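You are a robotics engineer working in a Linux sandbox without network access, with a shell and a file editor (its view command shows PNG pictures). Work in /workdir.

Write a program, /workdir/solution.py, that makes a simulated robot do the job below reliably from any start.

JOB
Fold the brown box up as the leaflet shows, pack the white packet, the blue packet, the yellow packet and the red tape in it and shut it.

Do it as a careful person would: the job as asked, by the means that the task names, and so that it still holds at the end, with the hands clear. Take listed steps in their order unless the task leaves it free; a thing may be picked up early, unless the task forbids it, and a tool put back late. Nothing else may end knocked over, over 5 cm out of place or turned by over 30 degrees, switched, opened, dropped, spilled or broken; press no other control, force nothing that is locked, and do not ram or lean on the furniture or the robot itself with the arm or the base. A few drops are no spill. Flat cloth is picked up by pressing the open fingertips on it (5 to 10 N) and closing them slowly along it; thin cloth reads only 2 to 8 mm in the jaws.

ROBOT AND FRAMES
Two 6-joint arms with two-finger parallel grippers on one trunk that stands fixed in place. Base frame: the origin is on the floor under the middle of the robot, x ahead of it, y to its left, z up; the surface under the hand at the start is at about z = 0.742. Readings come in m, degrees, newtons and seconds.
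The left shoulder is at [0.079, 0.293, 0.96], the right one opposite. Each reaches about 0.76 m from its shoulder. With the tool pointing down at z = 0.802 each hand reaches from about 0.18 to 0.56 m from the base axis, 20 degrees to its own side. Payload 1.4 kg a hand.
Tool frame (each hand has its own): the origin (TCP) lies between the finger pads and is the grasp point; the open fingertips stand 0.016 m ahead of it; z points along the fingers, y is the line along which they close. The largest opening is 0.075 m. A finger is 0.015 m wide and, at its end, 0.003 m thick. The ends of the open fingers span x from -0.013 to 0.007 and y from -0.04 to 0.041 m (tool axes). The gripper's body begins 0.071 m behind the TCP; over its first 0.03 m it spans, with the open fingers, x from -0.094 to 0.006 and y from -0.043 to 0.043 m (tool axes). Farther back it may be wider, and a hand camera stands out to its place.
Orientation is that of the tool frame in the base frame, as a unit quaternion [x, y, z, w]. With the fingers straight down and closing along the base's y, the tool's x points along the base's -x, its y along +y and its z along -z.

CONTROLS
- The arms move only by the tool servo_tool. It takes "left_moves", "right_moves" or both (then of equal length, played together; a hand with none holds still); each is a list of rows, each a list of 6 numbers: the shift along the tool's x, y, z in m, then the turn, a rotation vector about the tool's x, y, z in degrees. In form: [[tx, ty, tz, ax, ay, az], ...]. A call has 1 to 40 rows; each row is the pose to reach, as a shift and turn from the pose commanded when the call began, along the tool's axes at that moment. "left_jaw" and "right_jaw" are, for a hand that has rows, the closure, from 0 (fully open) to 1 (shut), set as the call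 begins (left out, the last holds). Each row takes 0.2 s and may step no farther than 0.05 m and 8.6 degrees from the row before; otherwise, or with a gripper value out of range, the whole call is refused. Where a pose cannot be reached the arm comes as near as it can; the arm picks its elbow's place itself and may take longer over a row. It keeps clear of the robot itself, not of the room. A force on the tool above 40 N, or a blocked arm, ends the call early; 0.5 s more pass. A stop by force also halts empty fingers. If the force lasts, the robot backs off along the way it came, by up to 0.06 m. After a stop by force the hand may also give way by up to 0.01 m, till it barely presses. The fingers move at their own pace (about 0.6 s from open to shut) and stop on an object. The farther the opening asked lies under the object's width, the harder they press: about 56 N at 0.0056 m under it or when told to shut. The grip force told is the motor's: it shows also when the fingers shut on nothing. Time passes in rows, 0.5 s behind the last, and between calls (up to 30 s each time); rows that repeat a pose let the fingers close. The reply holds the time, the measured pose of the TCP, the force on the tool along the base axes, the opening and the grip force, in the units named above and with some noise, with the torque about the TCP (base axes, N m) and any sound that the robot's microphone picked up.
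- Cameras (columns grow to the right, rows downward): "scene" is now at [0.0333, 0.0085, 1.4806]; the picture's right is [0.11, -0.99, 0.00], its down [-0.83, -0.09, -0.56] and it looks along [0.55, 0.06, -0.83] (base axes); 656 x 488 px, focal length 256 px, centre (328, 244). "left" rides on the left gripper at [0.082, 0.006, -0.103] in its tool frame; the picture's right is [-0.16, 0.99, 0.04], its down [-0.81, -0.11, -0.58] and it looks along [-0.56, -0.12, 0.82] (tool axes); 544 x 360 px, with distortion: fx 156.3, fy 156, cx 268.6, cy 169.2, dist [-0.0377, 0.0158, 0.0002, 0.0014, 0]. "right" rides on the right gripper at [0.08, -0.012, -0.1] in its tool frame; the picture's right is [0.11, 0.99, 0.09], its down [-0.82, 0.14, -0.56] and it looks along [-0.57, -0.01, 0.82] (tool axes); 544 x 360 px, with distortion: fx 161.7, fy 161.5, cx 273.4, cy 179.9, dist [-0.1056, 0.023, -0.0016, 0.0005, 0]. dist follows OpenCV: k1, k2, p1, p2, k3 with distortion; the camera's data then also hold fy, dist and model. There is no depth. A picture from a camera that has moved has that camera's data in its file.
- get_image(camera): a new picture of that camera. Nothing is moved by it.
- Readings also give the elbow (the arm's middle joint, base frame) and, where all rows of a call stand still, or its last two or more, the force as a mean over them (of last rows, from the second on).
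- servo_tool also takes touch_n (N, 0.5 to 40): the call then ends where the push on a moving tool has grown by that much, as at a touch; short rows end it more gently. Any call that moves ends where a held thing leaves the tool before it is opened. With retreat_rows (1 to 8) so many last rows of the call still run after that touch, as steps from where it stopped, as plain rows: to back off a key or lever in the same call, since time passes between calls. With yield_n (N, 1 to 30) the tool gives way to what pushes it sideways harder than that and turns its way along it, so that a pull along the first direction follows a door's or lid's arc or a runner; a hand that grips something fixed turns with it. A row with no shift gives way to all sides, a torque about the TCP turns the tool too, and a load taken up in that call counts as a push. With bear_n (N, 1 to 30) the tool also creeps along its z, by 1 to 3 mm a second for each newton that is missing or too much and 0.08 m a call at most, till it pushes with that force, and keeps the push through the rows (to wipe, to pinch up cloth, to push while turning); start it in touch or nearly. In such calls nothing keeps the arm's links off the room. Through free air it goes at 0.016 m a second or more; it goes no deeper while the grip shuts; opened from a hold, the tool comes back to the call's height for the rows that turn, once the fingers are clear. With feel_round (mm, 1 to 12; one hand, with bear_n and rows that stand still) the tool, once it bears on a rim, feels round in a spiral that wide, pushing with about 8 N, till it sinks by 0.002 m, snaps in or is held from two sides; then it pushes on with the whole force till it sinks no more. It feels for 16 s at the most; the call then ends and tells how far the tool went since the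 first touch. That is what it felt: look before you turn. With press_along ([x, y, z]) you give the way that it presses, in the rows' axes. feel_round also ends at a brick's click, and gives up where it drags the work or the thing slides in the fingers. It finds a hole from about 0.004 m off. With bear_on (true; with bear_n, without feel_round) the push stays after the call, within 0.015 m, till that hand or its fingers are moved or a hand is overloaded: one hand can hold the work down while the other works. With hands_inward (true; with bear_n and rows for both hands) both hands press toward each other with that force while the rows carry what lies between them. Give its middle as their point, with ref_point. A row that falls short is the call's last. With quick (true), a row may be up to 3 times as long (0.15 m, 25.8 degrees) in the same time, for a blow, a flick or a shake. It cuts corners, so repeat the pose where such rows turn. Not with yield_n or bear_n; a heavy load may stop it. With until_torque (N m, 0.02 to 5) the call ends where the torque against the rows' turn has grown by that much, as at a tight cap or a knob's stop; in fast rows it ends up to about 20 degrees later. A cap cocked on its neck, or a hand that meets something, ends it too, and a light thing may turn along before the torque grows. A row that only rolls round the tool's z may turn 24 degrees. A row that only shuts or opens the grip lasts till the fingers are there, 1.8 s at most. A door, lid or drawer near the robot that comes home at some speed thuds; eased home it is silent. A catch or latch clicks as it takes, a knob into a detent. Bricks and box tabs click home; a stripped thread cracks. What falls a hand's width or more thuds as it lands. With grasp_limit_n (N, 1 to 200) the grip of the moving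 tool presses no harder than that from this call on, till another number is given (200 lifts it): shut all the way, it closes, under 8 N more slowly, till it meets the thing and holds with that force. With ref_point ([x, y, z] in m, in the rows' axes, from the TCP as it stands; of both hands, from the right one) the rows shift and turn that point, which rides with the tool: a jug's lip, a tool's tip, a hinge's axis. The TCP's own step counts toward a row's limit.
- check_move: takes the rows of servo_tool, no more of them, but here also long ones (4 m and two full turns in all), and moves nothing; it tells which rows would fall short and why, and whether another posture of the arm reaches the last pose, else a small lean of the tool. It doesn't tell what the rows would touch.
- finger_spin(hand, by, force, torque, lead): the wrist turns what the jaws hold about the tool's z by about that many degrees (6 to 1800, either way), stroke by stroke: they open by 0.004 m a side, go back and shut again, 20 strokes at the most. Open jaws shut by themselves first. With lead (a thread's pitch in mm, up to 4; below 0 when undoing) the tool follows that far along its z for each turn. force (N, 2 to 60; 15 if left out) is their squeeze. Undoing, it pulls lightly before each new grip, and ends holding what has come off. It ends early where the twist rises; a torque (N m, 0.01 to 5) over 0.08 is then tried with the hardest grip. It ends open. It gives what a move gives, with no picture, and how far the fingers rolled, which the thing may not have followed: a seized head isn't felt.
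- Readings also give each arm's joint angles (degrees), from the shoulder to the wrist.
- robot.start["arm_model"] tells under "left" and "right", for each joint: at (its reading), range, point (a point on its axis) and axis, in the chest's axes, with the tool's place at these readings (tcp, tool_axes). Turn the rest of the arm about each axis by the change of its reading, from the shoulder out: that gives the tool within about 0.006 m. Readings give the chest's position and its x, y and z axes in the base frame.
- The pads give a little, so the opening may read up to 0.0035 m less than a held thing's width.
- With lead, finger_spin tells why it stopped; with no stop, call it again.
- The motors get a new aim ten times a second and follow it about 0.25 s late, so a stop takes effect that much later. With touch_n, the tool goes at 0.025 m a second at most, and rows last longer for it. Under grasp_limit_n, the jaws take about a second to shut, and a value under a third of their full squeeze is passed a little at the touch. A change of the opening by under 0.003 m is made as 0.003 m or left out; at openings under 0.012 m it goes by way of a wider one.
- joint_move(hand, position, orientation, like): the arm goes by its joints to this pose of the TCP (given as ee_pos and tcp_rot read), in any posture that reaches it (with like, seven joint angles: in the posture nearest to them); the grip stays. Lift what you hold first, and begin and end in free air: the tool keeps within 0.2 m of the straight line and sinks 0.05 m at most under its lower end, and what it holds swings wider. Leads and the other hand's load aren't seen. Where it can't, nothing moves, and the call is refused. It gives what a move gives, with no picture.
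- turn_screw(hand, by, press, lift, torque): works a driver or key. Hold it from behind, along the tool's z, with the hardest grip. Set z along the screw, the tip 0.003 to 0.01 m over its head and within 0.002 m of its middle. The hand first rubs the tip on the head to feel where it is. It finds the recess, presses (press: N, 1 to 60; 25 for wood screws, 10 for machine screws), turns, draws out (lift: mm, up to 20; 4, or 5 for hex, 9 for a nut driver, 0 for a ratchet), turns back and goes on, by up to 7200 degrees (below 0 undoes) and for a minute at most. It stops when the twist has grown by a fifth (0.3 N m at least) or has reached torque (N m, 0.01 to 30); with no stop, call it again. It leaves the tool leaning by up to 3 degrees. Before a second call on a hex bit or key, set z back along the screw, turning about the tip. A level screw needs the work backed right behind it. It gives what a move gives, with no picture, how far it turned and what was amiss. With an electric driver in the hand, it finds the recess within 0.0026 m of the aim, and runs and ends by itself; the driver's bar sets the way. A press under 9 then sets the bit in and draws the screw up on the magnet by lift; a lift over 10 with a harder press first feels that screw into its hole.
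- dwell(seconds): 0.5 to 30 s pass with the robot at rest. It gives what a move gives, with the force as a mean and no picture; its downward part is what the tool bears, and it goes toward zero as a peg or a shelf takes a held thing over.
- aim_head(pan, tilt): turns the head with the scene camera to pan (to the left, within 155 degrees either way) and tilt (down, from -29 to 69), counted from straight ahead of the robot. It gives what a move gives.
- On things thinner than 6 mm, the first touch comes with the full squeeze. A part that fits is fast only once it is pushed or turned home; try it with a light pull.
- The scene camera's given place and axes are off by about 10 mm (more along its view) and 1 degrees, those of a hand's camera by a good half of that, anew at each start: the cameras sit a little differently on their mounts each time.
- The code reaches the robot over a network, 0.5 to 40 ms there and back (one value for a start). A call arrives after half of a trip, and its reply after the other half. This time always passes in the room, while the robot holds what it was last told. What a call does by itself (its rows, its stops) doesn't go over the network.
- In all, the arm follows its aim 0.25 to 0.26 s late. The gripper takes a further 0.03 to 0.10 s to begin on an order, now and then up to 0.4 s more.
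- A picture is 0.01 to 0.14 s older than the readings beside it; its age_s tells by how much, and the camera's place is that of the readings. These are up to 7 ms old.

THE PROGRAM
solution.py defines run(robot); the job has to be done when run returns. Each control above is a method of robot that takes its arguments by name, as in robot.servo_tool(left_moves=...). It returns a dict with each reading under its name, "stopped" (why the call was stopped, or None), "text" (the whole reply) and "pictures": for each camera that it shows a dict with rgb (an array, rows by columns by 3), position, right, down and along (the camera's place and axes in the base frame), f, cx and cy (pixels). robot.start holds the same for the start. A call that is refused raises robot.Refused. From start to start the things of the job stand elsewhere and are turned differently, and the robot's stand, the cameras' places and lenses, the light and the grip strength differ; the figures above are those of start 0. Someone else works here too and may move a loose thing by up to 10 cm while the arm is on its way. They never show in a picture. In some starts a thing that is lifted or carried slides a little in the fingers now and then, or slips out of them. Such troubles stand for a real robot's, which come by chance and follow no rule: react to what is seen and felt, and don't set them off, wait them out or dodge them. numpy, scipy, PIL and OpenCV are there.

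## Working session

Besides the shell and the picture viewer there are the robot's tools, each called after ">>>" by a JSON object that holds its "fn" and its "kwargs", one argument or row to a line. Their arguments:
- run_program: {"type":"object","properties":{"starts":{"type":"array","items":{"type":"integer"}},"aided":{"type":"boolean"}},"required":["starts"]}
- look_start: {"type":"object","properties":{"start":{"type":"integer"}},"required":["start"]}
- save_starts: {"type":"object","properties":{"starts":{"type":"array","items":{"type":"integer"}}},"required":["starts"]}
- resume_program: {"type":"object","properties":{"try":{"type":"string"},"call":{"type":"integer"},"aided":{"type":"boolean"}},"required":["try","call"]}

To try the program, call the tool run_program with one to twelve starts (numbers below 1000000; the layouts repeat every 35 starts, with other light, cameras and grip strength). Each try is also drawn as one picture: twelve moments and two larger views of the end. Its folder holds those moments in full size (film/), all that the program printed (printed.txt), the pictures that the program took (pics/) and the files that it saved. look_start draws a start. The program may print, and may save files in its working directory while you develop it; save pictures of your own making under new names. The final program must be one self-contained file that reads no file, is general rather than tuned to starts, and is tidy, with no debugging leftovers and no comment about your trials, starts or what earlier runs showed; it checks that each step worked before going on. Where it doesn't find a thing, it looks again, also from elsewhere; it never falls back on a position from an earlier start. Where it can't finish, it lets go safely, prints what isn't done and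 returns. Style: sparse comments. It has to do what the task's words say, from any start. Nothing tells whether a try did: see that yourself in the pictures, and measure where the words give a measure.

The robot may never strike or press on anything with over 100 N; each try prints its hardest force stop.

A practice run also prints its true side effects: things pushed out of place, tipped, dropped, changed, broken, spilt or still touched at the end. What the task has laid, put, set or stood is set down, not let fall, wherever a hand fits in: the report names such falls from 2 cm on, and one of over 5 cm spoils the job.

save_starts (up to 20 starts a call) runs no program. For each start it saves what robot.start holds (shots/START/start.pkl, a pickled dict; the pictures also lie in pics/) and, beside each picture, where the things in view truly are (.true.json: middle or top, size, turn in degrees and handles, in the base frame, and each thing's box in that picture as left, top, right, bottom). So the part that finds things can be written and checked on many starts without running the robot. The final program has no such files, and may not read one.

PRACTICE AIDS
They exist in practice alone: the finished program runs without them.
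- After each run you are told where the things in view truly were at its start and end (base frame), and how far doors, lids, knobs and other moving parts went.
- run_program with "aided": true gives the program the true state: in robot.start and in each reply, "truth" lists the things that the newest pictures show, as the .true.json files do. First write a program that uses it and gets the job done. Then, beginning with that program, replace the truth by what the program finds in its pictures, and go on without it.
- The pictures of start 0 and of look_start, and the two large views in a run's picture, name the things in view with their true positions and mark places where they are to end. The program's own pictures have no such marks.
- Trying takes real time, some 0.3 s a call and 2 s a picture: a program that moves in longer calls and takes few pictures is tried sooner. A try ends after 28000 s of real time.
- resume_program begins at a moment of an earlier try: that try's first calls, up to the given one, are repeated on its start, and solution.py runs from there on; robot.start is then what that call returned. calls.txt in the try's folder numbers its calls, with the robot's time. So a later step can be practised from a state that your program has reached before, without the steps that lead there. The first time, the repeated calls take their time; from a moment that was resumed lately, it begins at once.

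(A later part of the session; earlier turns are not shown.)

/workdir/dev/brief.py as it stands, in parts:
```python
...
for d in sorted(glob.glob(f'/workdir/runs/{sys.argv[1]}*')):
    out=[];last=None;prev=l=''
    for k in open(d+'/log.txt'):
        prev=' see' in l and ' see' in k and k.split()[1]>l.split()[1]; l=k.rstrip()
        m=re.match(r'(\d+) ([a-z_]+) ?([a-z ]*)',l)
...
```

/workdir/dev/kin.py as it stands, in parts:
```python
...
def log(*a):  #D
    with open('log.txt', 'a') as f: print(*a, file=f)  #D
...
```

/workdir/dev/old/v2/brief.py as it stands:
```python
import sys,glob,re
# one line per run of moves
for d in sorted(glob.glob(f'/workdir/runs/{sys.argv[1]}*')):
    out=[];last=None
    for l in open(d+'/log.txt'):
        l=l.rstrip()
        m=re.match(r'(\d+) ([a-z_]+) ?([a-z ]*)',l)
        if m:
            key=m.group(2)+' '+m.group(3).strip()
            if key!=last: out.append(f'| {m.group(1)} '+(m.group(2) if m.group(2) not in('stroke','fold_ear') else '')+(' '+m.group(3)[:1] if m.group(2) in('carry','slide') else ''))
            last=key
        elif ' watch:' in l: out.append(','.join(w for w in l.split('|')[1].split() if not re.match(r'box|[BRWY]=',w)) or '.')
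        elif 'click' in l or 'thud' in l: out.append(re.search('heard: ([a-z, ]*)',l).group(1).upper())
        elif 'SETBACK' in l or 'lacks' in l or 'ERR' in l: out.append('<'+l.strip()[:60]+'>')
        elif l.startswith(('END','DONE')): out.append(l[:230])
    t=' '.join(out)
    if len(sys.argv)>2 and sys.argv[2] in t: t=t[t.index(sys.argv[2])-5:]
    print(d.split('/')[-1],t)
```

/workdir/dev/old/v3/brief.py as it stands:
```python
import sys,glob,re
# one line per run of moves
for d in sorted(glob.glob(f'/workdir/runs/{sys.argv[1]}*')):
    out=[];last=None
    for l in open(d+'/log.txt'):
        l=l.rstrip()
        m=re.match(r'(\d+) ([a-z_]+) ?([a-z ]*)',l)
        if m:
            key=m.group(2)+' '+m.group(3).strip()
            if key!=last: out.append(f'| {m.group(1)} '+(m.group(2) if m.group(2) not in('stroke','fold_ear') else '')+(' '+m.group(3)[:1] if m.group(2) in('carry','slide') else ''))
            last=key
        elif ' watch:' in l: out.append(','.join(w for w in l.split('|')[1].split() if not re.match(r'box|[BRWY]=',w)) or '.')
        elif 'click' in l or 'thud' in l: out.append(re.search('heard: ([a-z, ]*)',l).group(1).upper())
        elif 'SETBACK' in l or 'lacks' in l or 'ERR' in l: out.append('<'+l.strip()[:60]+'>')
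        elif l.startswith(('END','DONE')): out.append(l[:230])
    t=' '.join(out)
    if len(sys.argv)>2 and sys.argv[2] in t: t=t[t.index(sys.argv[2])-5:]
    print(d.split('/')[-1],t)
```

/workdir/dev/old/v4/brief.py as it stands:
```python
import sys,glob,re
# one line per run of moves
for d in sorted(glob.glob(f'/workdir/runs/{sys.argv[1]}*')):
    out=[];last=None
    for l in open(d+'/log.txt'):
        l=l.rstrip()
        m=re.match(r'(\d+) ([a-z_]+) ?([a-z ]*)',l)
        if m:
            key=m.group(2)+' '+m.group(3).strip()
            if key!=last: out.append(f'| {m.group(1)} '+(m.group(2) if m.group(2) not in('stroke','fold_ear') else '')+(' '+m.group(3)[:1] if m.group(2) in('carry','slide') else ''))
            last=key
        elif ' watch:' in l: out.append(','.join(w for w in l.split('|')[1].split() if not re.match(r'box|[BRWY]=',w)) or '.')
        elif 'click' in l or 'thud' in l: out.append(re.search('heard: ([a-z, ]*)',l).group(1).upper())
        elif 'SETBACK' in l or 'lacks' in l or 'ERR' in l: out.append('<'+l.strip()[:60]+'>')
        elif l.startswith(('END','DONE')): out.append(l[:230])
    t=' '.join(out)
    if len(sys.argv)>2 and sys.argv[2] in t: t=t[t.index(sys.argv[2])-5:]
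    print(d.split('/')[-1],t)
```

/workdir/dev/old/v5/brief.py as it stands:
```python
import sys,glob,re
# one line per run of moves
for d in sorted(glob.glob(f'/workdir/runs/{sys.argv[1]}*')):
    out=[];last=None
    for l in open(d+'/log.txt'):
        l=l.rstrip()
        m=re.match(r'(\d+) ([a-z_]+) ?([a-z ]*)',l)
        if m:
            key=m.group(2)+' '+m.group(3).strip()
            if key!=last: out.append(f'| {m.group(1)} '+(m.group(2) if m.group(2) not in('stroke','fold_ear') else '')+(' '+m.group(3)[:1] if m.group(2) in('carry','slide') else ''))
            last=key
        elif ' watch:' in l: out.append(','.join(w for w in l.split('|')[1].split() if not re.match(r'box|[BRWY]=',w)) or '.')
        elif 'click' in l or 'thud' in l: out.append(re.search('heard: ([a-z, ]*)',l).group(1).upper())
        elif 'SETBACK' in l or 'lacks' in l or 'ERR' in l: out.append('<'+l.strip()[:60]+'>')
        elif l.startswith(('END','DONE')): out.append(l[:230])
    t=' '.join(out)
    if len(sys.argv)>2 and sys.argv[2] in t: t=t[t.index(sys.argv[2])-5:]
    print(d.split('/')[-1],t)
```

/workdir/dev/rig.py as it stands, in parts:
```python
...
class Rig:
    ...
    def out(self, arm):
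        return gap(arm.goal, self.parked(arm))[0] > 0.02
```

>>> {"fn": "run_program", "kwargs": {
  "starts": [175,181,189,196,177,197,200,206],
  "aided": true
}}

```text
start 175: the program ran to its end; ended at 74 s after 41 calls; force stops 0; side effects: none; picture: runs/101_start175/film.png
truly, at the start (base frame, m): brown box middle [0.477, -0.112, 0.743], turned -168.0 degrees; white packet middle [0.636, 0.15, 0.753], turned -162.0 degrees; brown box inside top [0.477, -0.113, 0.745], turned -168.0 degrees; blue packet middle [0.384, 0.172, 0.752], turned 8.0 degrees; yellow packet middle [0.716, 0.171, 0.752], turned 163.0 degrees; red tape middle [0.513, 0.161, 0.751], turned -162.0 degrees; brown box right side middle [0.362, -0.136, 0.743], turned to 0.0 degrees (shut 90.0, open 0.0); brown box right front ear middle [0.337, -0.016, 0.743], turned to -0.0 degrees (shut 90.0, open 0.0); brown box right back ear middle [0.387, -0.255, 0.743], turned to 0.0 degrees (shut 90.0, open 0.0); large buffing wheel middle [0.311, 0.322, 0.749], turned -113.0 degrees; medium buffing wheel middle [0.198, 0.311, 0.749], turned -28.0 degrees; brown box front wall middle [0.451, 0.008, 0.743], turned to -0.0 degrees (shut 90.0, open 0.0); brown box wall top middle [0.446, 0.036, 0.743], turned to -0.0 degrees (shut 90.0, open 0.0); brown box inner wall middle [0.44, 0.064, 0.743], turned to 0.0 degrees (shut 90.0, open 0.0); brown box back wall middle [0.502, -0.231, 0.743], turned to -0.0 degrees (shut 90.0, open 0.0); small buffing wheel middle [0.431, 0.339, 0.749], turned -111.0 degrees
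truly, at the end (base frame, m): brown box middle [0.477, -0.112, 0.743], turned -168.0 degrees; white packet middle [0.636, 0.15, 0.753], turned -162.0 degrees; brown box inside top [0.477, -0.113, 0.745], turned -168.0 degrees; blue packet middle [0.384, 0.172, 0.752], turned 8.0 degrees; yellow packet middle [0.716, 0.171, 0.752], turned 163.0 degrees; red tape middle [0.513, 0.161, 0.751], turned -162.0 degrees; polishing case middle [0.274, 0.587, 0.779], turned -86.0 degrees; medium buffing wheel middle [0.198, 0.311, 0.749], turned -28.0 degrees; large buffing wheel middle [0.311, 0.322, 0.749], turned -113.0 degrees; white polish bar middle [0.463, 0.528, 0.754], turned -84.0 degrees; brown polish bar middle [0.468, 0.471, 0.754], turned -82.0 degrees; brown box right lid wing middle [0.421, -0.371, 0.743], turned to 0.0 degrees (shut 90.0, open 0.0); oil bottle middle [0.478, 0.419, 0.78], turned -70.0 degrees; green polish bar middle [0.482, 0.585, 0.754], turned -76.0 degrees; small buffing wheel middle [0.431, 0.339, 0.749], turned -111.0 degrees; wax tin middle [0.475, 0.672, 0.755], turned -41.0 degrees
truly, parts that move: brown box right side turns from 90 (shut) to 0 (open) degrees: 0 at the start, 0 to 0 on the way, 0 at the end; brown box right front ear turns from 90 (shut) to 0 (open) degrees: -0 at the start, -0 to -0 on the way, -0 at the end; brown box right back ear turns from 90 (shut) to 0 (open) degrees: 0 at the start, 0 to 0 on the way, 0 at the end; brown box front wall turns from 90 (shut) to 0 (open) degrees: -0 at the start, -0 to -0 on the way, -0 at the end; brown box wall top turns from 90 (shut) to 0 (open) degrees: -0 at the start, -0 to -0 on the way, -0 at the end; brown box inner wall turns from 90 (shut) to 0 (open) degrees: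 0 at the start, 0 to 0 on the way, 0 at the end; brown box back wall turns from 90 (shut) to 0 (open) degrees: -0 at the start, -0 to -0 on the way, -0 at the end; brown box right lid wing turns from 90 (shut) to 0 (open) degrees: 0 at the start, 0 to 0 on the way, 0 at the end
Not done: fold its walls, fold its lid, pack it, shut it (no hand gets at the left side).

start 181: the program ran to its end; ended at 2121 s after 999 calls; force stops 2, the hardest at 114 N; side effects: none; picture: runs/101_start181/film.png
truly, at the start (base frame, m): brown box middle [0.527, -0.214, 0.745], turned 158.0 degrees; white packet middle [0.698, 0.067, 0.754], turned -80.0 degrees; brown box inside top [0.527, -0.216, 0.746], turned 158.0 degrees; blue packet middle [0.509, 0.132, 0.754], turned -77.0 degrees; yellow packet middle [0.623, 0.079, 0.753], turned 143.0 degrees; red tape middle [0.44, 0.099, 0.753], turned 156.0 degrees; brown box right side middle [0.419, -0.17, 0.745], turned to 0.0 degrees (shut 90.0, open 0.0); brown box right back ear middle [0.373, -0.283, 0.745], turned to 0.0 degrees (shut 90.0, open 0.0); brown box right front ear middle [0.466, -0.057, 0.745], turned to -0.0 degrees (shut 90.0, open 0.0); medium buffing wheel middle [0.307, 0.301, 0.75], turned -129.0 degrees; large buffing wheel middle [0.425, 0.255, 0.75], turned -126.0 degrees; brown box back wall middle [0.481, -0.328, 0.745], turned to -0.0 degrees (shut 90.0, open 0.0); brown box right lid wing middle [0.336, -0.398, 0.745], turned to 0.0 degrees (shut 90.0, open 0.0); small buffing wheel middle [0.497, 0.271, 0.75], turned -110.0 degrees; brown box front wall middle [0.574, -0.101, 0.745], turned to -0.0 degrees (shut 90.0, open 0.0); brown box wall top middle [0.585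, -0.075, 0.745], turned to -0.0 degrees (shut 90.0, open 0.0)
truly, at the end (base frame, m): brown box middle [0.513, -0.034, 0.745], turned 166.0 degrees; white packet middle [0.546, -0.089, 0.757], turned 177.0 degrees; brown box inside top [0.513, -0.036, 0.746], turned 166.0 degrees; blue packet middle [0.556, -0.011, 0.757], turned -104.0 degrees; yellow packet middle [0.464, -0.068, 0.756], turned 173.0 degrees; red tape middle [0.478, 0.0, 0.756], turned 157.0 degrees; polishing case middle [0.403, 0.553, 0.78], turned -93.0 degrees; medium buffing wheel middle [0.307, 0.301, 0.75], turned -129.0 degrees; large buffing wheel middle [0.425, 0.255, 0.75], turned -126.0 degrees
truly, parts that move: brown box right side turns from 90 (shut) to 0 (open) degrees: 0 at the start, 0 to 143.5 on the way, 90.3 at the end; brown box right back ear turns from 90 (shut) to 0 (open) degrees: 0 at the start, -16.6 to 157.8 on the way, 89.2 at the end; brown box right front ear turns from 90 (shut) to 0 (open) degrees: -0 at the start, -16.2 to 150.2 on the way, 89.6 at the end; brown box back wall turns from 90 (shut) to 0 (open) degrees: -0 at the start, -0.7 to 90.6 on the way, 82.8 at the end; brown box right lid wing turns from 90 (shut) to 0 (open) degrees: 0 at the start, 0 to 160.6 on the way, 92.6 at the end; brown box front wall turns from 90 (shut) to 0 (open) degrees: -0 at the start, -0.1 to 91.7 on the way, 89.5 at the end; brown box wall top turns from 90 (shut) to 0 (open) degrees: -0 at the start, -0.1 to 97.6 on the way, 93.5 at the end; brown box inner wall turns from 90 (shut) to 0 (open) degrees: 0 at the start, 0 to 108.8 on the way, 85.7 at the end
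Not done: shut it (no hand gets at the lid).

start 189: the program ran to its end; ended at 2196 s after 1020 calls; force stops 0; side effects: none; picture: runs/101_start189/film.png
truly, at the start (base frame, m): brown box middle [0.387, -0.088, 0.747], turned -165.0 degrees; white packet middle [0.489, 0.19, 0.757], turned 21.0 degrees; brown box inside top [0.388, -0.089, 0.749], turned -165.0 degrees; blue packet middle [0.387, 0.283, 0.756], turned -50.0 degrees; yellow packet middle [0.285, 0.167, 0.756], turned 30.0 degrees; red tape middle [0.637, 0.204, 0.755], turned 76.0 degrees; small buffing wheel middle [0.264, 0.311, 0.753], turned -88.0 degrees; large buffing wheel middle [0.182, 0.325, 0.753], turned -83.0 degrees; knurled nut middle [0.367, 0.388, 0.753], turned 119.0 degrees; oil bottle middle [0.301, 0.429, 0.784], turned -123.0 degrees; brown box right side middle [0.274, -0.118, 0.747], turned to 0.0 degrees (shut 90.0, open 0.0); brown box right front ear middle [0.243, 0.001, 0.747], turned to -0.0 degrees (shut 90.0, open 0.0); brown box inner wall middle [0.341, 0.086, 0.747], turned to 0.0 degrees (shut 90.0, open 0.0); brown box front wall middle [0.356, 0.031, 0.747], turned to -0.0 degrees (shut 90.0, open 0.0); brown box wall top middle [0.348, 0.059, 0.747], turned to -0.0 degrees (shut 90.0, open 0.0); brown box right back ear middle [0.305, -0.235, 0.747], turned to 0.0 degrees (shut 90.0, open 0.0)
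truly, at the end (base frame, m): brown box middle [0.449, 0.203, 0.747], turned 177.0 degrees; white packet middle [0.489, 0.213, 0.76], turned -3.0 degrees; blue packet middle [0.407, 0.154, 0.759], turned -90.0 degrees; yellow packet middle [0.467, 0.147, 0.759], turned 91.0 degrees; red tape middle [0.409, 0.21, 0.758], turned 68.0 degrees; polishing case middle [0.141, 0.591, 0.783], turned -88.0 degrees; oil bottle middle [0.301, 0.429, 0.784], turned -123.0 degrees; white polish bar middle [0.315, 0.562, 0.758], turned -81.0 degrees; brown polish bar middle [0.381, 0.514, 0.758], turned -57.0 degrees; green polish bar middle [0.33, 0.668, 0.758], turned -102.0 degrees; large buffing wheel middle [0.182, 0.325, 0.753], turned -83.0 degrees; knurled nut middle [0.367, 0.388, 0.753], turned 119.0 degrees; small buffing wheel middle [0.264, 0.311, 0.753], turned -88.0 degrees; polishing kit leaflet middle [0.551, 0.573, 0.878], turned -70.0 degrees; brown box wall top middle [0.454, 0.296, 0.799], turned to 80.5 degrees (shut 90.0, open 0.0); brown box inner wall middle [0.454, 0.292, 0.774], turned to 98.6 degrees (shut 90.0, open 0.0)
truly, parts that move: brown box right side turns from 90 (shut) to 0 (open) degrees: 0 at the start, 0 to 147.7 on the way, 90.1 at the end; brown box right front ear turns from 90 (shut) to 0 (open) degrees: -0 at the start, -26.6 to 154 on the way, 89.6 at the end; brown box inner wall turns from 90 (shut) to 0 (open) degrees: 0 at the start, 0 to 108.5 on the way, 98.6 at the end; brown box front wall turns from 90 (shut) to 0 (open) degrees: -0 at the start, -0.3 to 90.5 on the way, 89.5 at the end; brown box wall top turns from 90 (shut) to 0 (open) degrees: -0 at the start, -0 to 98.2 on the way, 80.5 at the end; brown box right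 back ear turns from 90 (shut) to 0 (open) degrees: 0 at the start, -26.9 to 154 on the way, 88.8 at the end; brown box back wall turns from 90 (shut) to 0 (open) degrees: -0 at the start, -0.6 to 90.5 on the way, 52.8 at the end; brown box right lid wing turns from 90 (shut) to 0 (open) degrees: 0 at the start, 0 to 159.9 on the way, 92 at the end
Not done: shut it (the lid doesn't stay shut).

start 196: the program ran to its end; ended at 2129 s after 1038 calls; force stops 0; side effects: none; picture: runs/101_start196/film.png
truly, at the start (base frame, m): brown box middle [0.386, -0.063, 0.75], turned 173.0 degrees; white packet middle [0.472, 0.172, 0.759], turned 78.0 degrees; brown box inside top [0.386, -0.065, 0.751], turned 173.0 degrees; blue packet middle [0.594, 0.135, 0.759], turned 65.0 degrees; yellow packet middle [0.4, 0.222, 0.758], turned -19.0 degrees; red tape middle [0.324, 0.18, 0.758], turned 21.0 degrees; brown box right side middle [0.27, -0.05, 0.75], turned to 0.0 degrees (shut 90.0, open 0.0); brown box right back ear middle [0.256, -0.171, 0.75], turned to 0.0 degrees (shut 90.0, open 0.0); brown box inner wall middle [0.407, 0.115, 0.75], turned to 0.0 degrees (shut 90.0, open 0.0); brown box right front ear middle [0.284, 0.072, 0.75], turned to -0.0 degrees (shut 90.0, open 0.0); brown box wall top middle [0.404, 0.087, 0.75], turned to -0.0 degrees (shut 90.0, open 0.0); brown box back wall middle [0.373, -0.185, 0.75], turned to -0.0 degrees (shut 90.0, open 0.0); brown box front wall middle [0.4, 0.058, 0.75], turned to -0.0 degrees (shut 90.0, open 0.0); small buffing wheel middle [0.301, 0.381, 0.755], turned -74.0 degrees; knurled nut middle [0.372, 0.382, 0.756], turned 108.0 degrees; large buffing wheel middle [0.226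, 0.389, 0.755], turned -97.0 degrees
truly, at the end (base frame, m): brown box middle [0.414, -0.015, 0.75], turned 172.0 degrees; polishing case middle [0.211, 0.621, 0.785], turned -91.0 degrees; large buffing wheel middle [0.226, 0.389, 0.755], turned -97.0 degrees; small buffing wheel middle [0.301, 0.381, 0.755], turned -74.0 degrees; oil bottle middle [0.413, 0.492, 0.786], turned -107.0 degrees; brown polish bar middle [0.396, 0.544, 0.76], turned -87.0 degrees; white polish bar middle [0.39, 0.594, 0.76], turned -89.0 degrees; knurled nut middle [0.372, 0.382, 0.756], turned 108.0 degrees; green polish bar middle [0.392, 0.671, 0.76], turned -104.0 degrees; wax tin middle [0.377, 0.777, 0.761], turned -77.0 degrees; battery cell middle [0.322, -0.838, 0.787], turned 89.0 degrees; battery cell middle [0.366, -0.838, 0.787], turned 89.0 degrees; battery cell middle [0.233, -0.881, 0.787], turned 89.0 degrees; drilled block middle [0.321, -0.86, 0.76], turned -91.0 degrees; battery cell middle [0.41, -0.839, 0.787], turned 89.0 degrees
truly, parts that move: brown box right side turns from 90 (shut) to 0 (open) degrees: 0 at the start, 0 to 145.2 on the way, 90.1 at the end; brown box right back ear turns from 90 (shut) to 0 (open) degrees: 0 at the start, -20.3 to 151.9 on the way, 89.5 at the end; brown box inner wall turns from 90 (shut) to 0 (open) degrees: 0 at the start, 0 to 109.6 on the way, 85.8 at the end; brown box right front ear turns from 90 (shut) to 0 (open) degrees: -0 at the start, -20 to 151.2 on the way, 89.6 at the end; brown box wall top turns from 90 (shut) to 0 (open) degrees: -0 at the start, -0.1 to 98 on the way, 94 at the end; brown box back wall turns from 90 (shut) to 0 (open) degrees: -0 at the start, -0.6 to 90.5 on the way, 87.7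 at the end; brown box front wall turns from 90 (shut) to 0 (open) degrees: -0 at the start, -0.6 to 91.3 on the way, 89.5 at the end; brown box left side turns from 90 (shut) to 0 (open) degrees: 0 at the start, 0 to 142.3 on the way, 89.7 at the end
Not done: shut it (the lid doesn't stay shut).

start 177: the program ran to its end; ended at 1682 s after 796 calls; force stops 1, the hardest at 41 N; side effects: none; picture: runs/101_start177/film.png
truly, at the start (base frame, m): brown box middle [0.343, -0.131, 0.732], turned 160.0 degrees; white packet middle [0.36, 0.114, 0.742], turned -33.0 degrees; brown box inside top [0.343, -0.133, 0.734], turned 160.0 degrees; blue packet middle [0.575, 0.004, 0.741], turned 15.0 degrees; yellow packet middle [0.488, 0.123, 0.741], turned -110.0 degrees; red tape middle [0.29, 0.138, 0.74], turned 70.0 degrees; brown box right side middle [0.233, -0.092, 0.732], turned to 0.0 degrees (shut 90.0, open 0.0); small buffing wheel middle [0.37, 0.229, 0.738], turned -90.0 degrees; brown box right front ear middle [0.275, 0.023, 0.732], turned to -0.0 degrees (shut 90.0, open 0.0); large buffing wheel middle [0.258, 0.269, 0.738], turned -96.0 degrees; oil bottle middle [0.387, 0.294, 0.769], turned -149.0 degrees; brown box front wall middle [0.385, -0.016, 0.732], turned to -0.0 degrees (shut 90.0, open 0.0); brown box right back ear middle [0.192, -0.206, 0.732], turned to 0.0 degrees (shut 90.0, open 0.0); brown box inner wall middle [0.404, 0.038, 0.732], turned to 0.0 degrees (shut 90.0, open 0.0); brown box wall top middle [0.394, 0.011, 0.732], turned to -0.0 degrees (shut 90.0, open 0.0); brown box back wall middle [0.302, -0.246, 0.732], turned to -0.0 degrees (shut 90.0, open 0.0)
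truly, at the end (base frame, m): polishing case middle [0.269, 0.507, 0.768], turned -96.0 degrees; medium buffing wheel middle [0.173, 0.278, 0.738], turned -96.0 degrees; large buffing wheel middle [0.258, 0.269, 0.738], turned -96.0 degrees; oil bottle middle [0.387, 0.294, 0.769], turned -149.0 degrees; green polish bar middle [0.49, 0.527, 0.743], turned -94.0 degrees; brown polish bar middle [0.446, 0.364, 0.743], turned -48.0 degrees; white polish bar middle [0.5, 0.46, 0.743], turned -107.0 degrees; wax tin middle [0.498, 0.61, 0.744], turned -95.0 degrees; small buffing wheel middle [0.37, 0.229, 0.738], turned -90.0 degrees; knurled nut middle [0.439, 0.277, 0.738], turned 75.0 degrees
truly, parts that move: brown box right side turns from 90 (shut) to 0 (open) degrees: 0 at the start, 0 to 148.5 on the way, 89.9 at the end; brown box right front ear turns from 90 (shut) to 0 (open) degrees: -0 at the start, -28.6 to 155 on the way, 89.6 at the end; brown box front wall turns from 90 (shut) to 0 (open) degrees: -0 at the start, -0.9 to 91.3 on the way, 89.5 at the end; brown box right back ear turns from 90 (shut) to 0 (open) degrees: 0 at the start, -29 to 153.1 on the way, 89.5 at the end; brown box inner wall turns from 90 (shut) to 0 (open) degrees: 0 at the start, -0.6 to 107.9 on the way, 98.7 at the end; brown box wall top turns from 90 (shut) to 0 (open) degrees: -0 at the start, -1.7 to 98.1 on the way, 80.4 at the end; brown box back wall turns from 90 (shut) to 0 (open) degrees: -0 at the start, -0.2 to 90.5 on the way, 87.7 at the end; brown box left side turns from 90 (shut) to 0 (open) degrees: 0 at the start, 0 to 144 on the way, 89.6 at the end

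start 197: the program ran to its end; ended at 2053 s after 962 calls; force stops 0; side effects: none; picture: runs/101_start197/film.png
truly, at the start (base frame, m): brown box middle [0.511, -0.081, 0.734], turned -163.0 degrees; white packet middle [0.438, 0.16, 0.744], turned 73.0 degrees; brown box inside top [0.512, -0.082, 0.736], turned -163.0 degrees; blue packet middle [0.538, 0.228, 0.743], turned -17.0 degrees; yellow packet middle [0.688, 0.285, 0.743], turned -157.0 degrees; red tape middle [0.627, 0.227, 0.742], turned 44.0 degrees; large buffing wheel middle [0.298, 0.335, 0.74], turned -53.0 degrees; brown box right front ear middle [0.363, 0.002, 0.734], turned to -0.0 degrees (shut 90.0, open 0.0); small buffing wheel middle [0.391, 0.332, 0.74], turned -93.0 degrees; brown box right side middle [0.399, -0.115, 0.734], turned to 0.0 degrees (shut 90.0, open 0.0); medium buffing wheel middle [0.195, 0.346, 0.74], turned -85.0 degrees; knurled nut middle [0.445, 0.363, 0.74], turned 53.0 degrees; brown box inner wall middle [0.458, 0.091, 0.734], turned to 0.0 degrees (shut 90.0, open 0.0); brown box wall top middle [0.466, 0.064, 0.734], turned to -0.0 degrees (shut 90.0, open 0.0); brown box right back ear middle [0.435, -0.231, 0.734], turned to 0.0 degrees (shut 90.0, open 0.0); brown box front wall middle [0.475, 0.036, 0.734], turned to -0.0 degrees (shut 90.0, open 0.0)
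truly, at the end (base frame, m): brown box middle [0.438, 0.043, 0.734], turned -173.0 degrees; polishing case middle [0.275, 0.589, 0.77], turned -84.0 degrees; medium buffing wheel middle [0.195, 0.346, 0.74], turned -85.0 degrees; large buffing wheel middle [0.298, 0.335, 0.74], turned -53.0 degrees; brown polish bar middle [0.457, 0.531, 0.745], turned -80.0 degrees; small buffing wheel middle [0.391, 0.332, 0.74], turned -93.0 degrees; white polish bar middle [0.467, 0.587, 0.745], turned -86.0 degrees; oil bottle middle [0.49, 0.477, 0.771], turned -124.0 degrees; green polish bar middle [0.461, 0.641, 0.745], turned -93.0 degrees; knurled nut middle [0.445, 0.363, 0.74], turned 53.0 degrees
truly, parts that move: brown box right front ear turns from 90 (shut) to 0 (open) degrees: -0 at the start, -23.6 to 151.4 on the way, 89.6 at the end; brown box right side turns from 90 (shut) to 0 (open) degrees: 0 at the start, 0 to 146.5 on the way, 90.1 at the end; brown box inner wall turns from 90 (shut) to 0 (open) degrees: 0 at the start, 0 to 108.8 on the way, 84.8 at the end; brown box wall top turns from 90 (shut) to 0 (open) degrees: -0 at the start, -0 to 98.1 on the way, 94.3 at the end; brown box right back ear turns from 90 (shut) to 0 (open) degrees: 0 at the start, -23.9 to 153.9 on the way, 89.6 at the end; brown box front wall turns from 90 (shut) to 0 (open) degrees: -0 at the start, -0.1 to 91.5 on the way, 89.5 at the end; brown box right lid wing turns from 90 (shut) to 0 (open) degrees: 0 at the start, 0 to 162.4 on the way, 91.2 at the end; brown box left front ear turns from 90 (shut) to 0 (open) degrees: -0 at the start, -19.3 to 154.7 on the way, 89.6 at the end
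Not done: shut it (the lid doesn't stay shut).

start 200: the program ran to its end; ended at 1872 s after 867 calls; force stops 1, the hardest at 40 N; side effects: none; picture: runs/101_start200/film.png
truly, at the start (base frame, m): brown box middle [0.406, -0.119, 0.735], turned -171.0 degrees; white packet middle [0.518, 0.197, 0.744], turned -28.0 degrees; brown box inside top [0.406, -0.121, 0.736], turned -171.0 degrees; blue packet middle [0.587, 0.148, 0.744], turned -125.0 degrees; yellow packet middle [0.407, 0.198, 0.743], turned -170.0 degrees; red tape middle [0.337, 0.162, 0.743], turned -164.0 degrees; brown box right side middle [0.29, -0.139, 0.735], turned to 0.0 degrees (shut 90.0, open 0.0); brown box right front ear middle [0.27, -0.018, 0.735], turned to -0.0 degrees (shut 90.0, open 0.0); small buffing wheel middle [0.335, 0.326, 0.74], turned -80.0 degrees; brown box inner wall middle [0.376, 0.058, 0.735], turned to 0.0 degrees (shut 90.0, open 0.0); brown box front wall middle [0.385, 0.001, 0.735], turned to -0.0 degrees (shut 90.0, open 0.0); brown box right back ear middle [0.31, -0.259, 0.735], turned to 0.0 degrees (shut 90.0, open 0.0); brown box wall top middle [0.381, 0.03, 0.735], turned to -0.0 degrees (shut 90.0, open 0.0); brown box back wall middle [0.426, -0.24, 0.735], turned to -0.0 degrees (shut 90.0, open 0.0); large buffing wheel middle [0.263, 0.337, 0.74], turned -122.0 degrees; oil bottle middle [0.38, 0.396, 0.771], turned -124.0 degrees
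truly, at the end (base frame, m): brown box middle [0.442, -0.008, 0.735], turned -176.0 degrees; polishing case middle [0.221, 0.586, 0.77], turned -88.0 degrees; oil bottle middle [0.38, 0.396, 0.771], turned -124.0 degrees; large buffing wheel middle [0.263, 0.337, 0.74], turned -122.0 degrees; white polish bar middle [0.396, 0.59, 0.745], turned -82.0 degrees; brown polish bar middle [0.429, 0.519, 0.745], turned -96.0 degrees; green polish bar middle [0.4, 0.643, 0.745], turned -87.0 degrees; small buffing wheel middle [0.335, 0.326, 0.74], turned -80.0 degrees; knurled nut middle [0.458, 0.383, 0.741], turned 137.0 degrees
truly, parts that move: brown box right side turns from 90 (shut) to 0 (open) degrees: 0 at the start, 0 to 147.3 on the way, 89.9 at the end; brown box right front ear turns from 90 (shut) to 0 (open) degrees: -0 at the start, -24.6 to 151 on the way, 89.6 at the end; brown box inner wall turns from 90 (shut) to 0 (open) degrees: 0 at the start, -0.3 to 109.6 on the way, 98.9 at the end; brown box front wall turns from 90 (shut) to 0 (open) degrees: -0 at the start, -0.1 to 91.3 on the way, 89.5 at the end; brown box right back ear turns from 90 (shut) to 0 (open) degrees: 0 at the start, -24.9 to 156.9 on the way, 89.5 at the end; brown box wall top turns from 90 (shut) to 0 (open) degrees: -0 at the start, -0.2 to 98.1 on the way, 80.2 at the end; brown box back wall turns from 90 (shut) to 0 (open) degrees: -0 at the start, -0.7 to 90.5 on the way, 87.7 at the end; brown box left side turns from 90 (shut) to 0 (open) degrees: 0 at the start, 0 to 144.7 on the way, 89.6 at the end

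start 206: the program ran to its end; ended at 1906 s after 824 calls; force stops 2, the hardest at 40 N; side effects: none; picture: runs/101_start206/film.png
truly, at the start (base frame, m): brown box middle [0.369, -0.142, 0.739], turned 179.0 degrees; white packet middle [0.291, 0.138, 0.748], turned 76.0 degrees; brown box inside top [0.369, -0.144, 0.74], turned 179.0 degrees; blue packet middle [0.643, 0.164, 0.748], turned -36.0 degrees; yellow packet middle [0.46, 0.133, 0.747], turned 175.0 degrees; red tape middle [0.373, 0.184, 0.747], turned -1.0 degrees; brown box right side middle [0.252, -0.14, 0.739], turned to 0.0 degrees (shut 90.0, open 0.0); brown box right front ear middle [0.255, -0.017, 0.739], turned to -0.0 degrees (shut 90.0, open 0.0); brown box front wall middle [0.372, -0.02, 0.739], turned to -0.0 degrees (shut 90.0, open 0.0); brown box right back ear middle [0.25, -0.262, 0.739], turned to 0.0 degrees (shut 90.0, open 0.0); brown box back wall middle [0.367, -0.264, 0.739], turned to -0.0 degrees (shut 90.0, open 0.0); brown box inner wall middle [0.373, 0.038, 0.739], turned to 0.0 degrees (shut 90.0, open 0.0); brown box wall top middle [0.372, 0.009, 0.739], turned to -0.0 degrees (shut 90.0, open 0.0); large buffing wheel middle [0.273, 0.307, 0.744], turned -81.0 degrees; brown box left side middle [0.487, -0.144, 0.739], turned to 0.0 degrees (shut 90.0, open 0.0); small buffing wheel middle [0.4, 0.292, 0.744], turned -64.0 degrees
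truly, at the end (base frame, m): brown box middle [0.4, -0.035, 0.739], turned -177.0 degrees; white packet middle [0.291, 0.138, 0.748], turned 76.0 degrees; brown box inside top [0.401, -0.036, 0.741], turned -177.0 degrees; blue packet middle [0.643, 0.164, 0.748], turned -36.0 degrees; yellow packet middle [0.46, 0.133, 0.747], turned 175.0 degrees; red tape middle [0.373, 0.184, 0.747], turned -1.0 degrees; polishing case middle [0.266, 0.56, 0.774], turned -94.0 degrees; medium buffing wheel middle [0.178, 0.329, 0.744], turned -94.0 degrees; large buffing wheel middle [0.273, 0.307, 0.744], turned -81.0 degrees; white polish bar middle [0.439, 0.529, 0.749], turned -92.0 degrees; brown box right lid wing middle [0.307, -0.283, 0.745], turned to 17.2 degrees (shut 90.0, open 0.0); brown box lid flap middle [0.419, -0.386, 0.739], turned to 0.1 degrees (shut 90.0, open 0.0); oil bottle middle [0.451, 0.361, 0.775], turned -153.0 degrees; green polish bar middle [0.45, 0.653, 0.749], turned -64.0 degrees; brown polish bar middle [0.487, 0.453, 0.749], turned -46.0 degrees; wax tin middle [0.438, 0.72, 0.75], turned -76.0 degrees
truly, parts that move: brown box right side turns from 90 (shut) to 0 (open) degrees: 0 at the start, 0 to 147.6 on the way, 90 at the end; brown box right front ear turns from 90 (shut) to 0 (open) degrees: -0 at the start, -26.7 to 150.6 on the way, 89.6 at the end; brown box front wall turns from 90 (shut) to 0 (open) degrees: -0 at the start, -0.1 to 90.5 on the way, 89.5 at the end; brown box right back ear turns from 90 (shut) to 0 (open) degrees: 0 at the start, -27.1 to 152.5 on the way, 89 at the end; brown box back wall turns from 90 (shut) to 0 (open) degrees: -0 at the start, -0.5 to 0.2 on the way, -0 at the end; brown box inner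 wall turns from 90 (shut) to 0 (open) degrees: 0 at the start, 0 to 110.3 on the way, 84.9 at the end; brown box wall top turns from 90 (shut) to 0 (open) degrees: -0 at the start, -0.1 to 97.1 on the way, 94.2 at the end; brown box left side turns from 90 (shut) to 0 (open) degrees: 0 at the start, 0 to 145.5 on the way, 89.7 at the end
Not done: fold its lid, pack it, shut it (the right wing doesn't stay folded).
```

```bash
cd /workdir/dev
python3 - <<'E'
s=open('brief.py').read()
s=s.replace("""        elif ' watch:' in l: out.append(','.join(w for w in l.split('|')[1].split() if not re.match(r'box|[BRWY]=',w)) or '.')""","""        elif re.match(r' +\\d+ see',l):
            w=l.split(); t=','.join(x for x in w[3:] if not re.match(r'[LR][FB]e=-?\\d{1,1}(/|$)',x) or '!' in x) or '.'
            if float(w[2])<.62: t+=f'[{w[2]}]'
            if prev: out[-1]='+'*(out[-1].count('+')+1)+t
            else: out.append(t)""").replace("out=[];last=None","out=[];last=None;prev=l=''").replace("    for l in open(d+'/log.txt'):\n        l=l.rstrip()","    for k in open(d+'/log.txt'):\n        prev=' see' in l and ' see' in k and k.split()[1]>l.split()[1]; l=k.rstrip()")
open('brief.py','w').write(s)
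E
sed -n '/^[0-9]* shut/,$p' ../runs/101_start181/log.txt | cut -c1-190 | head -80; grep '#' ../runs/101_start181/log.txt | cut -c1-200
```

```text
861 shut r(-36,8,180,0)0.8 l(35,0,180,0)1.0 l(25,10,180,0)1.0
  868 round: r -0,82,72 e-0,-0,2 F-1,1,4 o75.1 | box465,-46/177 B=507,-20,757/-95 R=428,-18,756/157 W=501,-92,757/178 Y=425,-86,756/176 bw=90 lid=44
  871 see2 0.77 bw=92/90 lid=42/44 flap=58
  871 spot w False fit 0.37 shown 0.6 col 0.33 [-5.  -2.4  2.1]
  871 spot y True fit 0.72 shown 0.7 col 0.70 [-2.3  8.4  2.5]
  871 spot r True fit 0.54 shown 1.6 col 0.33 [3.4 3.6 0.2]
  873 lid: r 1,74,54 e1,2,-3 F1,1,2 o66.1 | flap=55 lid=68
  875 see2 0.79 bw=90/90 lid=68/68 flap=54/55
  875 spot w False fit 0.49 shown 0.7 col 0.22 [-5.3 -2.9  1.9]
  875 spot b False fit 0.18 shown 0.7 col 0.19 [-3.1  2.8  0.2]
  875 spot r True fit 0.51 shown 1.1 col 0.46 [ 0.6 -3.9  0. ]
  879 both: l -2,-66,116 e-2,-1,1 F0,-3,2 o74.5 | box465,-48/177 B=507,-22,757/-95 LBe=89 R=428,-19,756/157 RBe=89 W=501,-93,757/178 Y=425,-88,756/176 bw=86 flap=-139 lid=73
  880 both: l -2,-66,115 e-2,-2,2 F1,-6,2 o74.5 | B=507,-22,757/-96 bw=85 flap=-140 lid=74
  881 both: l -2,-65,114 e-2,-4,4 F0,-5,4 o74.2 | B=507,-23,757/-96 W=501,-94,757/178
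  882 both: l -2,-64,114 e-2,-5,6 F1,-7,4 o74.2 | box466,-49/176 R=429,-20,756/157 bw=86
  883 both: l 2,-36,109 e2,20,3 F1,-0,1 o74.5 | box465,-31/175 B=507,-7,757/-97 LBe=90 R=428,-1,756/156 RBe=90 W=499,-78,757/176 Y=423,-70,756/174 bw=90 flap=-79 lid=58
  884 away: l 9,-69,158 e-2,-0,-1 F-1,-0,-1 o74.5 | box465,-30/175 B=507,-6,757/-97 W=499,-77,757/176 Y=424,-70,756/174 bw=89
  888 see1 0.71 moved3,-12/-2 bw=54/48 lid=36/42 flap=14/-63! LBe=94/89
  890 see2 0.73 moved2,-16/-2 bw=49/48 lid=41/42 flap=10/-63!
  890 spot y True fit 1.02 shown 3.1 col 0.78 [-7.1 -1.4 -1.5]
890 shut r(-36,0,180,0)0.9 l(35,0,180,0)1.0 l(25,10,180,0)1.0
  899 round: r 1,83,76 e1,1,7 F1,1,4 o75.1 | box465,-29/175 B=507,-5,757/-97 Lw=97 R=429,0,756/156 Rw=94 W=500,-77,757/176 Y=424,-69,756/174 bw=80 lid=59
  902 see2 0.67 bw=82/80 lid=56/58 flap=117
  902 spot w True fit 0.48 shown 0.5 col 0.41 [-2.7 -1.7 -0.3]
  902 spot b True fit 0.69 shown 0.7 col 0.72 [7.2 3.9 4.7]
  902 spot y True fit 0.65 shown 0.6 col 0.68 [-1.6  8.9  1.4]
  902 spot r True fit 0.48 shown 1.4 col 0.29 [3.3 1.3 0.5]
  904 lid: r 1,73,52 e1,1,-4 F1,0,1 o66.1 | box465,-28/175 B=508,-4,757/-97 LBe=89 Lw=96 R=429,1,756/156 Rw=93 W=500,-76,757/176 Y=424,-68,756/174 bw=86 flap=-63 lid=75
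  906 see2 0.71 bw=88/86 lid=72/75 flap=84/-63!
  906 spot r False fit 0.39 shown 0.6 col 0.34 [ 3.1  0.3 -0.2]
  909 both: l 1,-54,105 e0,-0,-0 F-4,2,0 o74.8 | LBe=90 bw=89 flap=-79 lid=67
  910 both: l 0,-51,102 e0,-0,-2 F0,-0,0 o74.8 |
  911 both: l -1,-51,103 e-1,1,-0 F2,-1,1 o74.8 |
  912 both: l 0,-54,96 e-0,-1,2 F-0,-0,1 o74.8 | lid=68
  913 both: l 1,-54,84 e1,-0,0 F0,-0,0 o74.8 | bw=90
  914 both: l -0,-55,77 e-1,0,1 F0,0,1 o74.8 | lid=71
  915 both: l 0,-52,76 e0,1,0 F2,-1,0 o74.8 | lid=72
  916 both: l 0,-51,76 e-0,1,0 F2,-0,1 o74.8 |
  917 both: l -1,-50,75 e-1,0,-1 F0,-1,1 o74.8 |
  918 both: l -0,-48,75 e-1,-0,-0 F-1,-1,-0 o74.8 |
  919 both: l 1,-47,74 e0,-1,-1 F1,-1,1 o74.8 |
  920 both: l 1,-47,74 e0,-1,0 F1,-0,0 o74.8 | LBe=89 bw=87 lid=89
  921 away: l 8,-77,124 e-1,1,-0 F-0,1,-1 o74.8 | lid=90
  926 see2 0.70 bw=90/85 lid=64/70 flap=106/-76!
926 shut r(-36,0,180,0)0.9 l(35,0,180,0)1.0 l(25,10,180,0)1.0
  # 932 servo_tool stopped in row 5 (left hand): the force on the tool passed its limit at 40 N (the readings are from after the stop); the []
  935 round: r 3,83,72 e3,1,3 F3,2,5 o74.8 | box489,-50/168 B=534,-31,757/-104 R=456,-14,756/149 RBe=89 Rw=92 W=517,-102,757/169 Y=443,-83,756/167 flap=-47 fw=89 in=84 lid=94 top=95
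  938 see2 0.75 moved-19,-27/-6 bw=86/88 lid=95/94 flap=59/-55!?5
  940 lid: r 0,78,44 e3,6,-12 F1,0,1 o66.1 | box487,-6/168 B=532,13,757/-103 LBe=90 Lw=95 R=454,29,756/150 RBe=90 W=515,-59,757/169 Y=441,-40,756/167 bw=88 flap=-55
  942 see2 0.75 bw=89/88 lid=92/94 flap=62/-55!
  946 both: l -4,-62,112 e-1,1,0 F0,-0,0 o75.1 | box486,-5/169 B=531,14,757/-103 LBe=89 R=453,29,756/150 W=515,-58,757/169 Y=441,-40,756/168 bw=87 flap=-52 fw=90 lid=87
  947 both: l -3,-60,108 e1,1,-1 F4,0,0 o75.1 | bw=88 flap=-51 lid=88
  948 both: l -4,-59,107 e-0,-0,-0 F-2,-1,-0 o75.1 | bw=87
  949 both: l -4,-56,107 e-0,-1,1 F-0,-1,1 o75.1 | lid=87
  950 both: l -3,-53,104 e1,-0,0 F-1,0,0 o75.1 |
  951 both: l -3,-52,104 e1,-0,1 F0,-1,0 o75.1 | lid=86
  952 both: l -3,-51,103 e1,-0,-1 F0,0,0 o75.1 | R=453,30,756/150 bw=88 flap=-50
  953 both: l -4,-54,93 e-1,-1,-1 F0,1,1 o75.1 | LBe=90 lid=88
  954 both: l -4,-54,84 e-1,0,0 F-0,1,1 o75.1 | W=516,-58,757/169 lid=89
  955 both: l -4,-54,78 e-1,0,1 F-0,-0,1 o75.1 | bw=89 lid=91
  956 both: l -4,-52,76 e-0,1,-0 F1,-0,0 o75.1 |
  957 both: l -4,-52,76 e-0,-0,0 F1,0,0 o75.1 |
  958 both: l -3,-50,74 e0,0,-1 F1,-0,0 o75.1 | lid=90
  959 both: l -4,-47,74 e-0,1,-1 F-0,-1,1 o75.1 |
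  960 both: l -4,-47,74 e-0,-0,-1 F-1,-1,-0 o75.1 |
  961 both: l -3,-48,73 e0,-1,-0 F1,-1,-0 o75.1 | W=515,-58,757/169 bw=88 flap=-51 lid=93
  962 away: l 7,-77,124 e-0,0,-0 F3,-0,-1 o75.1 |
  967 see2 0.64 bw=88 lid=65/68 flap=80/-57!
967 shut r(-36,0,180,0)0.9 l(35,15,180,0)1.0 l(25,10,180,0)1.0
  # 972 servo_tool stopped in row 5 (left hand): the force on the tool passed its limit at 114 N (the readings are from after the stop); th []
  976 round: r 1,83,76 e1,2,7 F1,1,6 o74.8 | box512,-33/165 B=555,-11,757/-104 R=477,0,756/157 Rw=93 W=545,-89,757/177 Y=463,-67,756/172 bw=87 in=86 lid=63 top=94
  979 see2 0.78 moved-32,20/-3 bw=88/87 lid=62/63 flap=9 RBe=83/90?6
  981 lid: r 3,77,46 e5,5,-10 F1,1,1 o66.1 | box513,-34/166 B=556,-11,757/-104 LBe=89 R=478,0,756/157 RBe=89 W=546,-89,757/177 Y=464,-68,756/173 bw=86 flap=8 lid=81
  983 see2 0.73 bw=88/86 lid=78/81 flap=9/8
  travel lacks -2.1 2 left [0.8 7.7]
  SETBACK the left arm has no free way
  989 see3 0.70 bw=82/83 lid=63/63 flap=7
  989 spot b True fit 0.49 shown 0.5 col 0.47 [19.5  6.9  2.1]
  989 spot r False fit 0.21 shown 0.9 col 0.10 [ 8.7  2.8 -0.1]
  993 see1 0.70 bw=82/83 lid=62/63 flap=9/8?11
  # 563 servo_tool  ['heard: click, click']
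  # 932 servo_tool stopped in row 5 (left hand): the force on the tool passed its limit at 40 N (the readings are from after the stop); the []
  # 972 servo_tool stopped in row 5 (left hand): the force on the tool passed its limit at 114 N (the readings are from after the stop); th []
```

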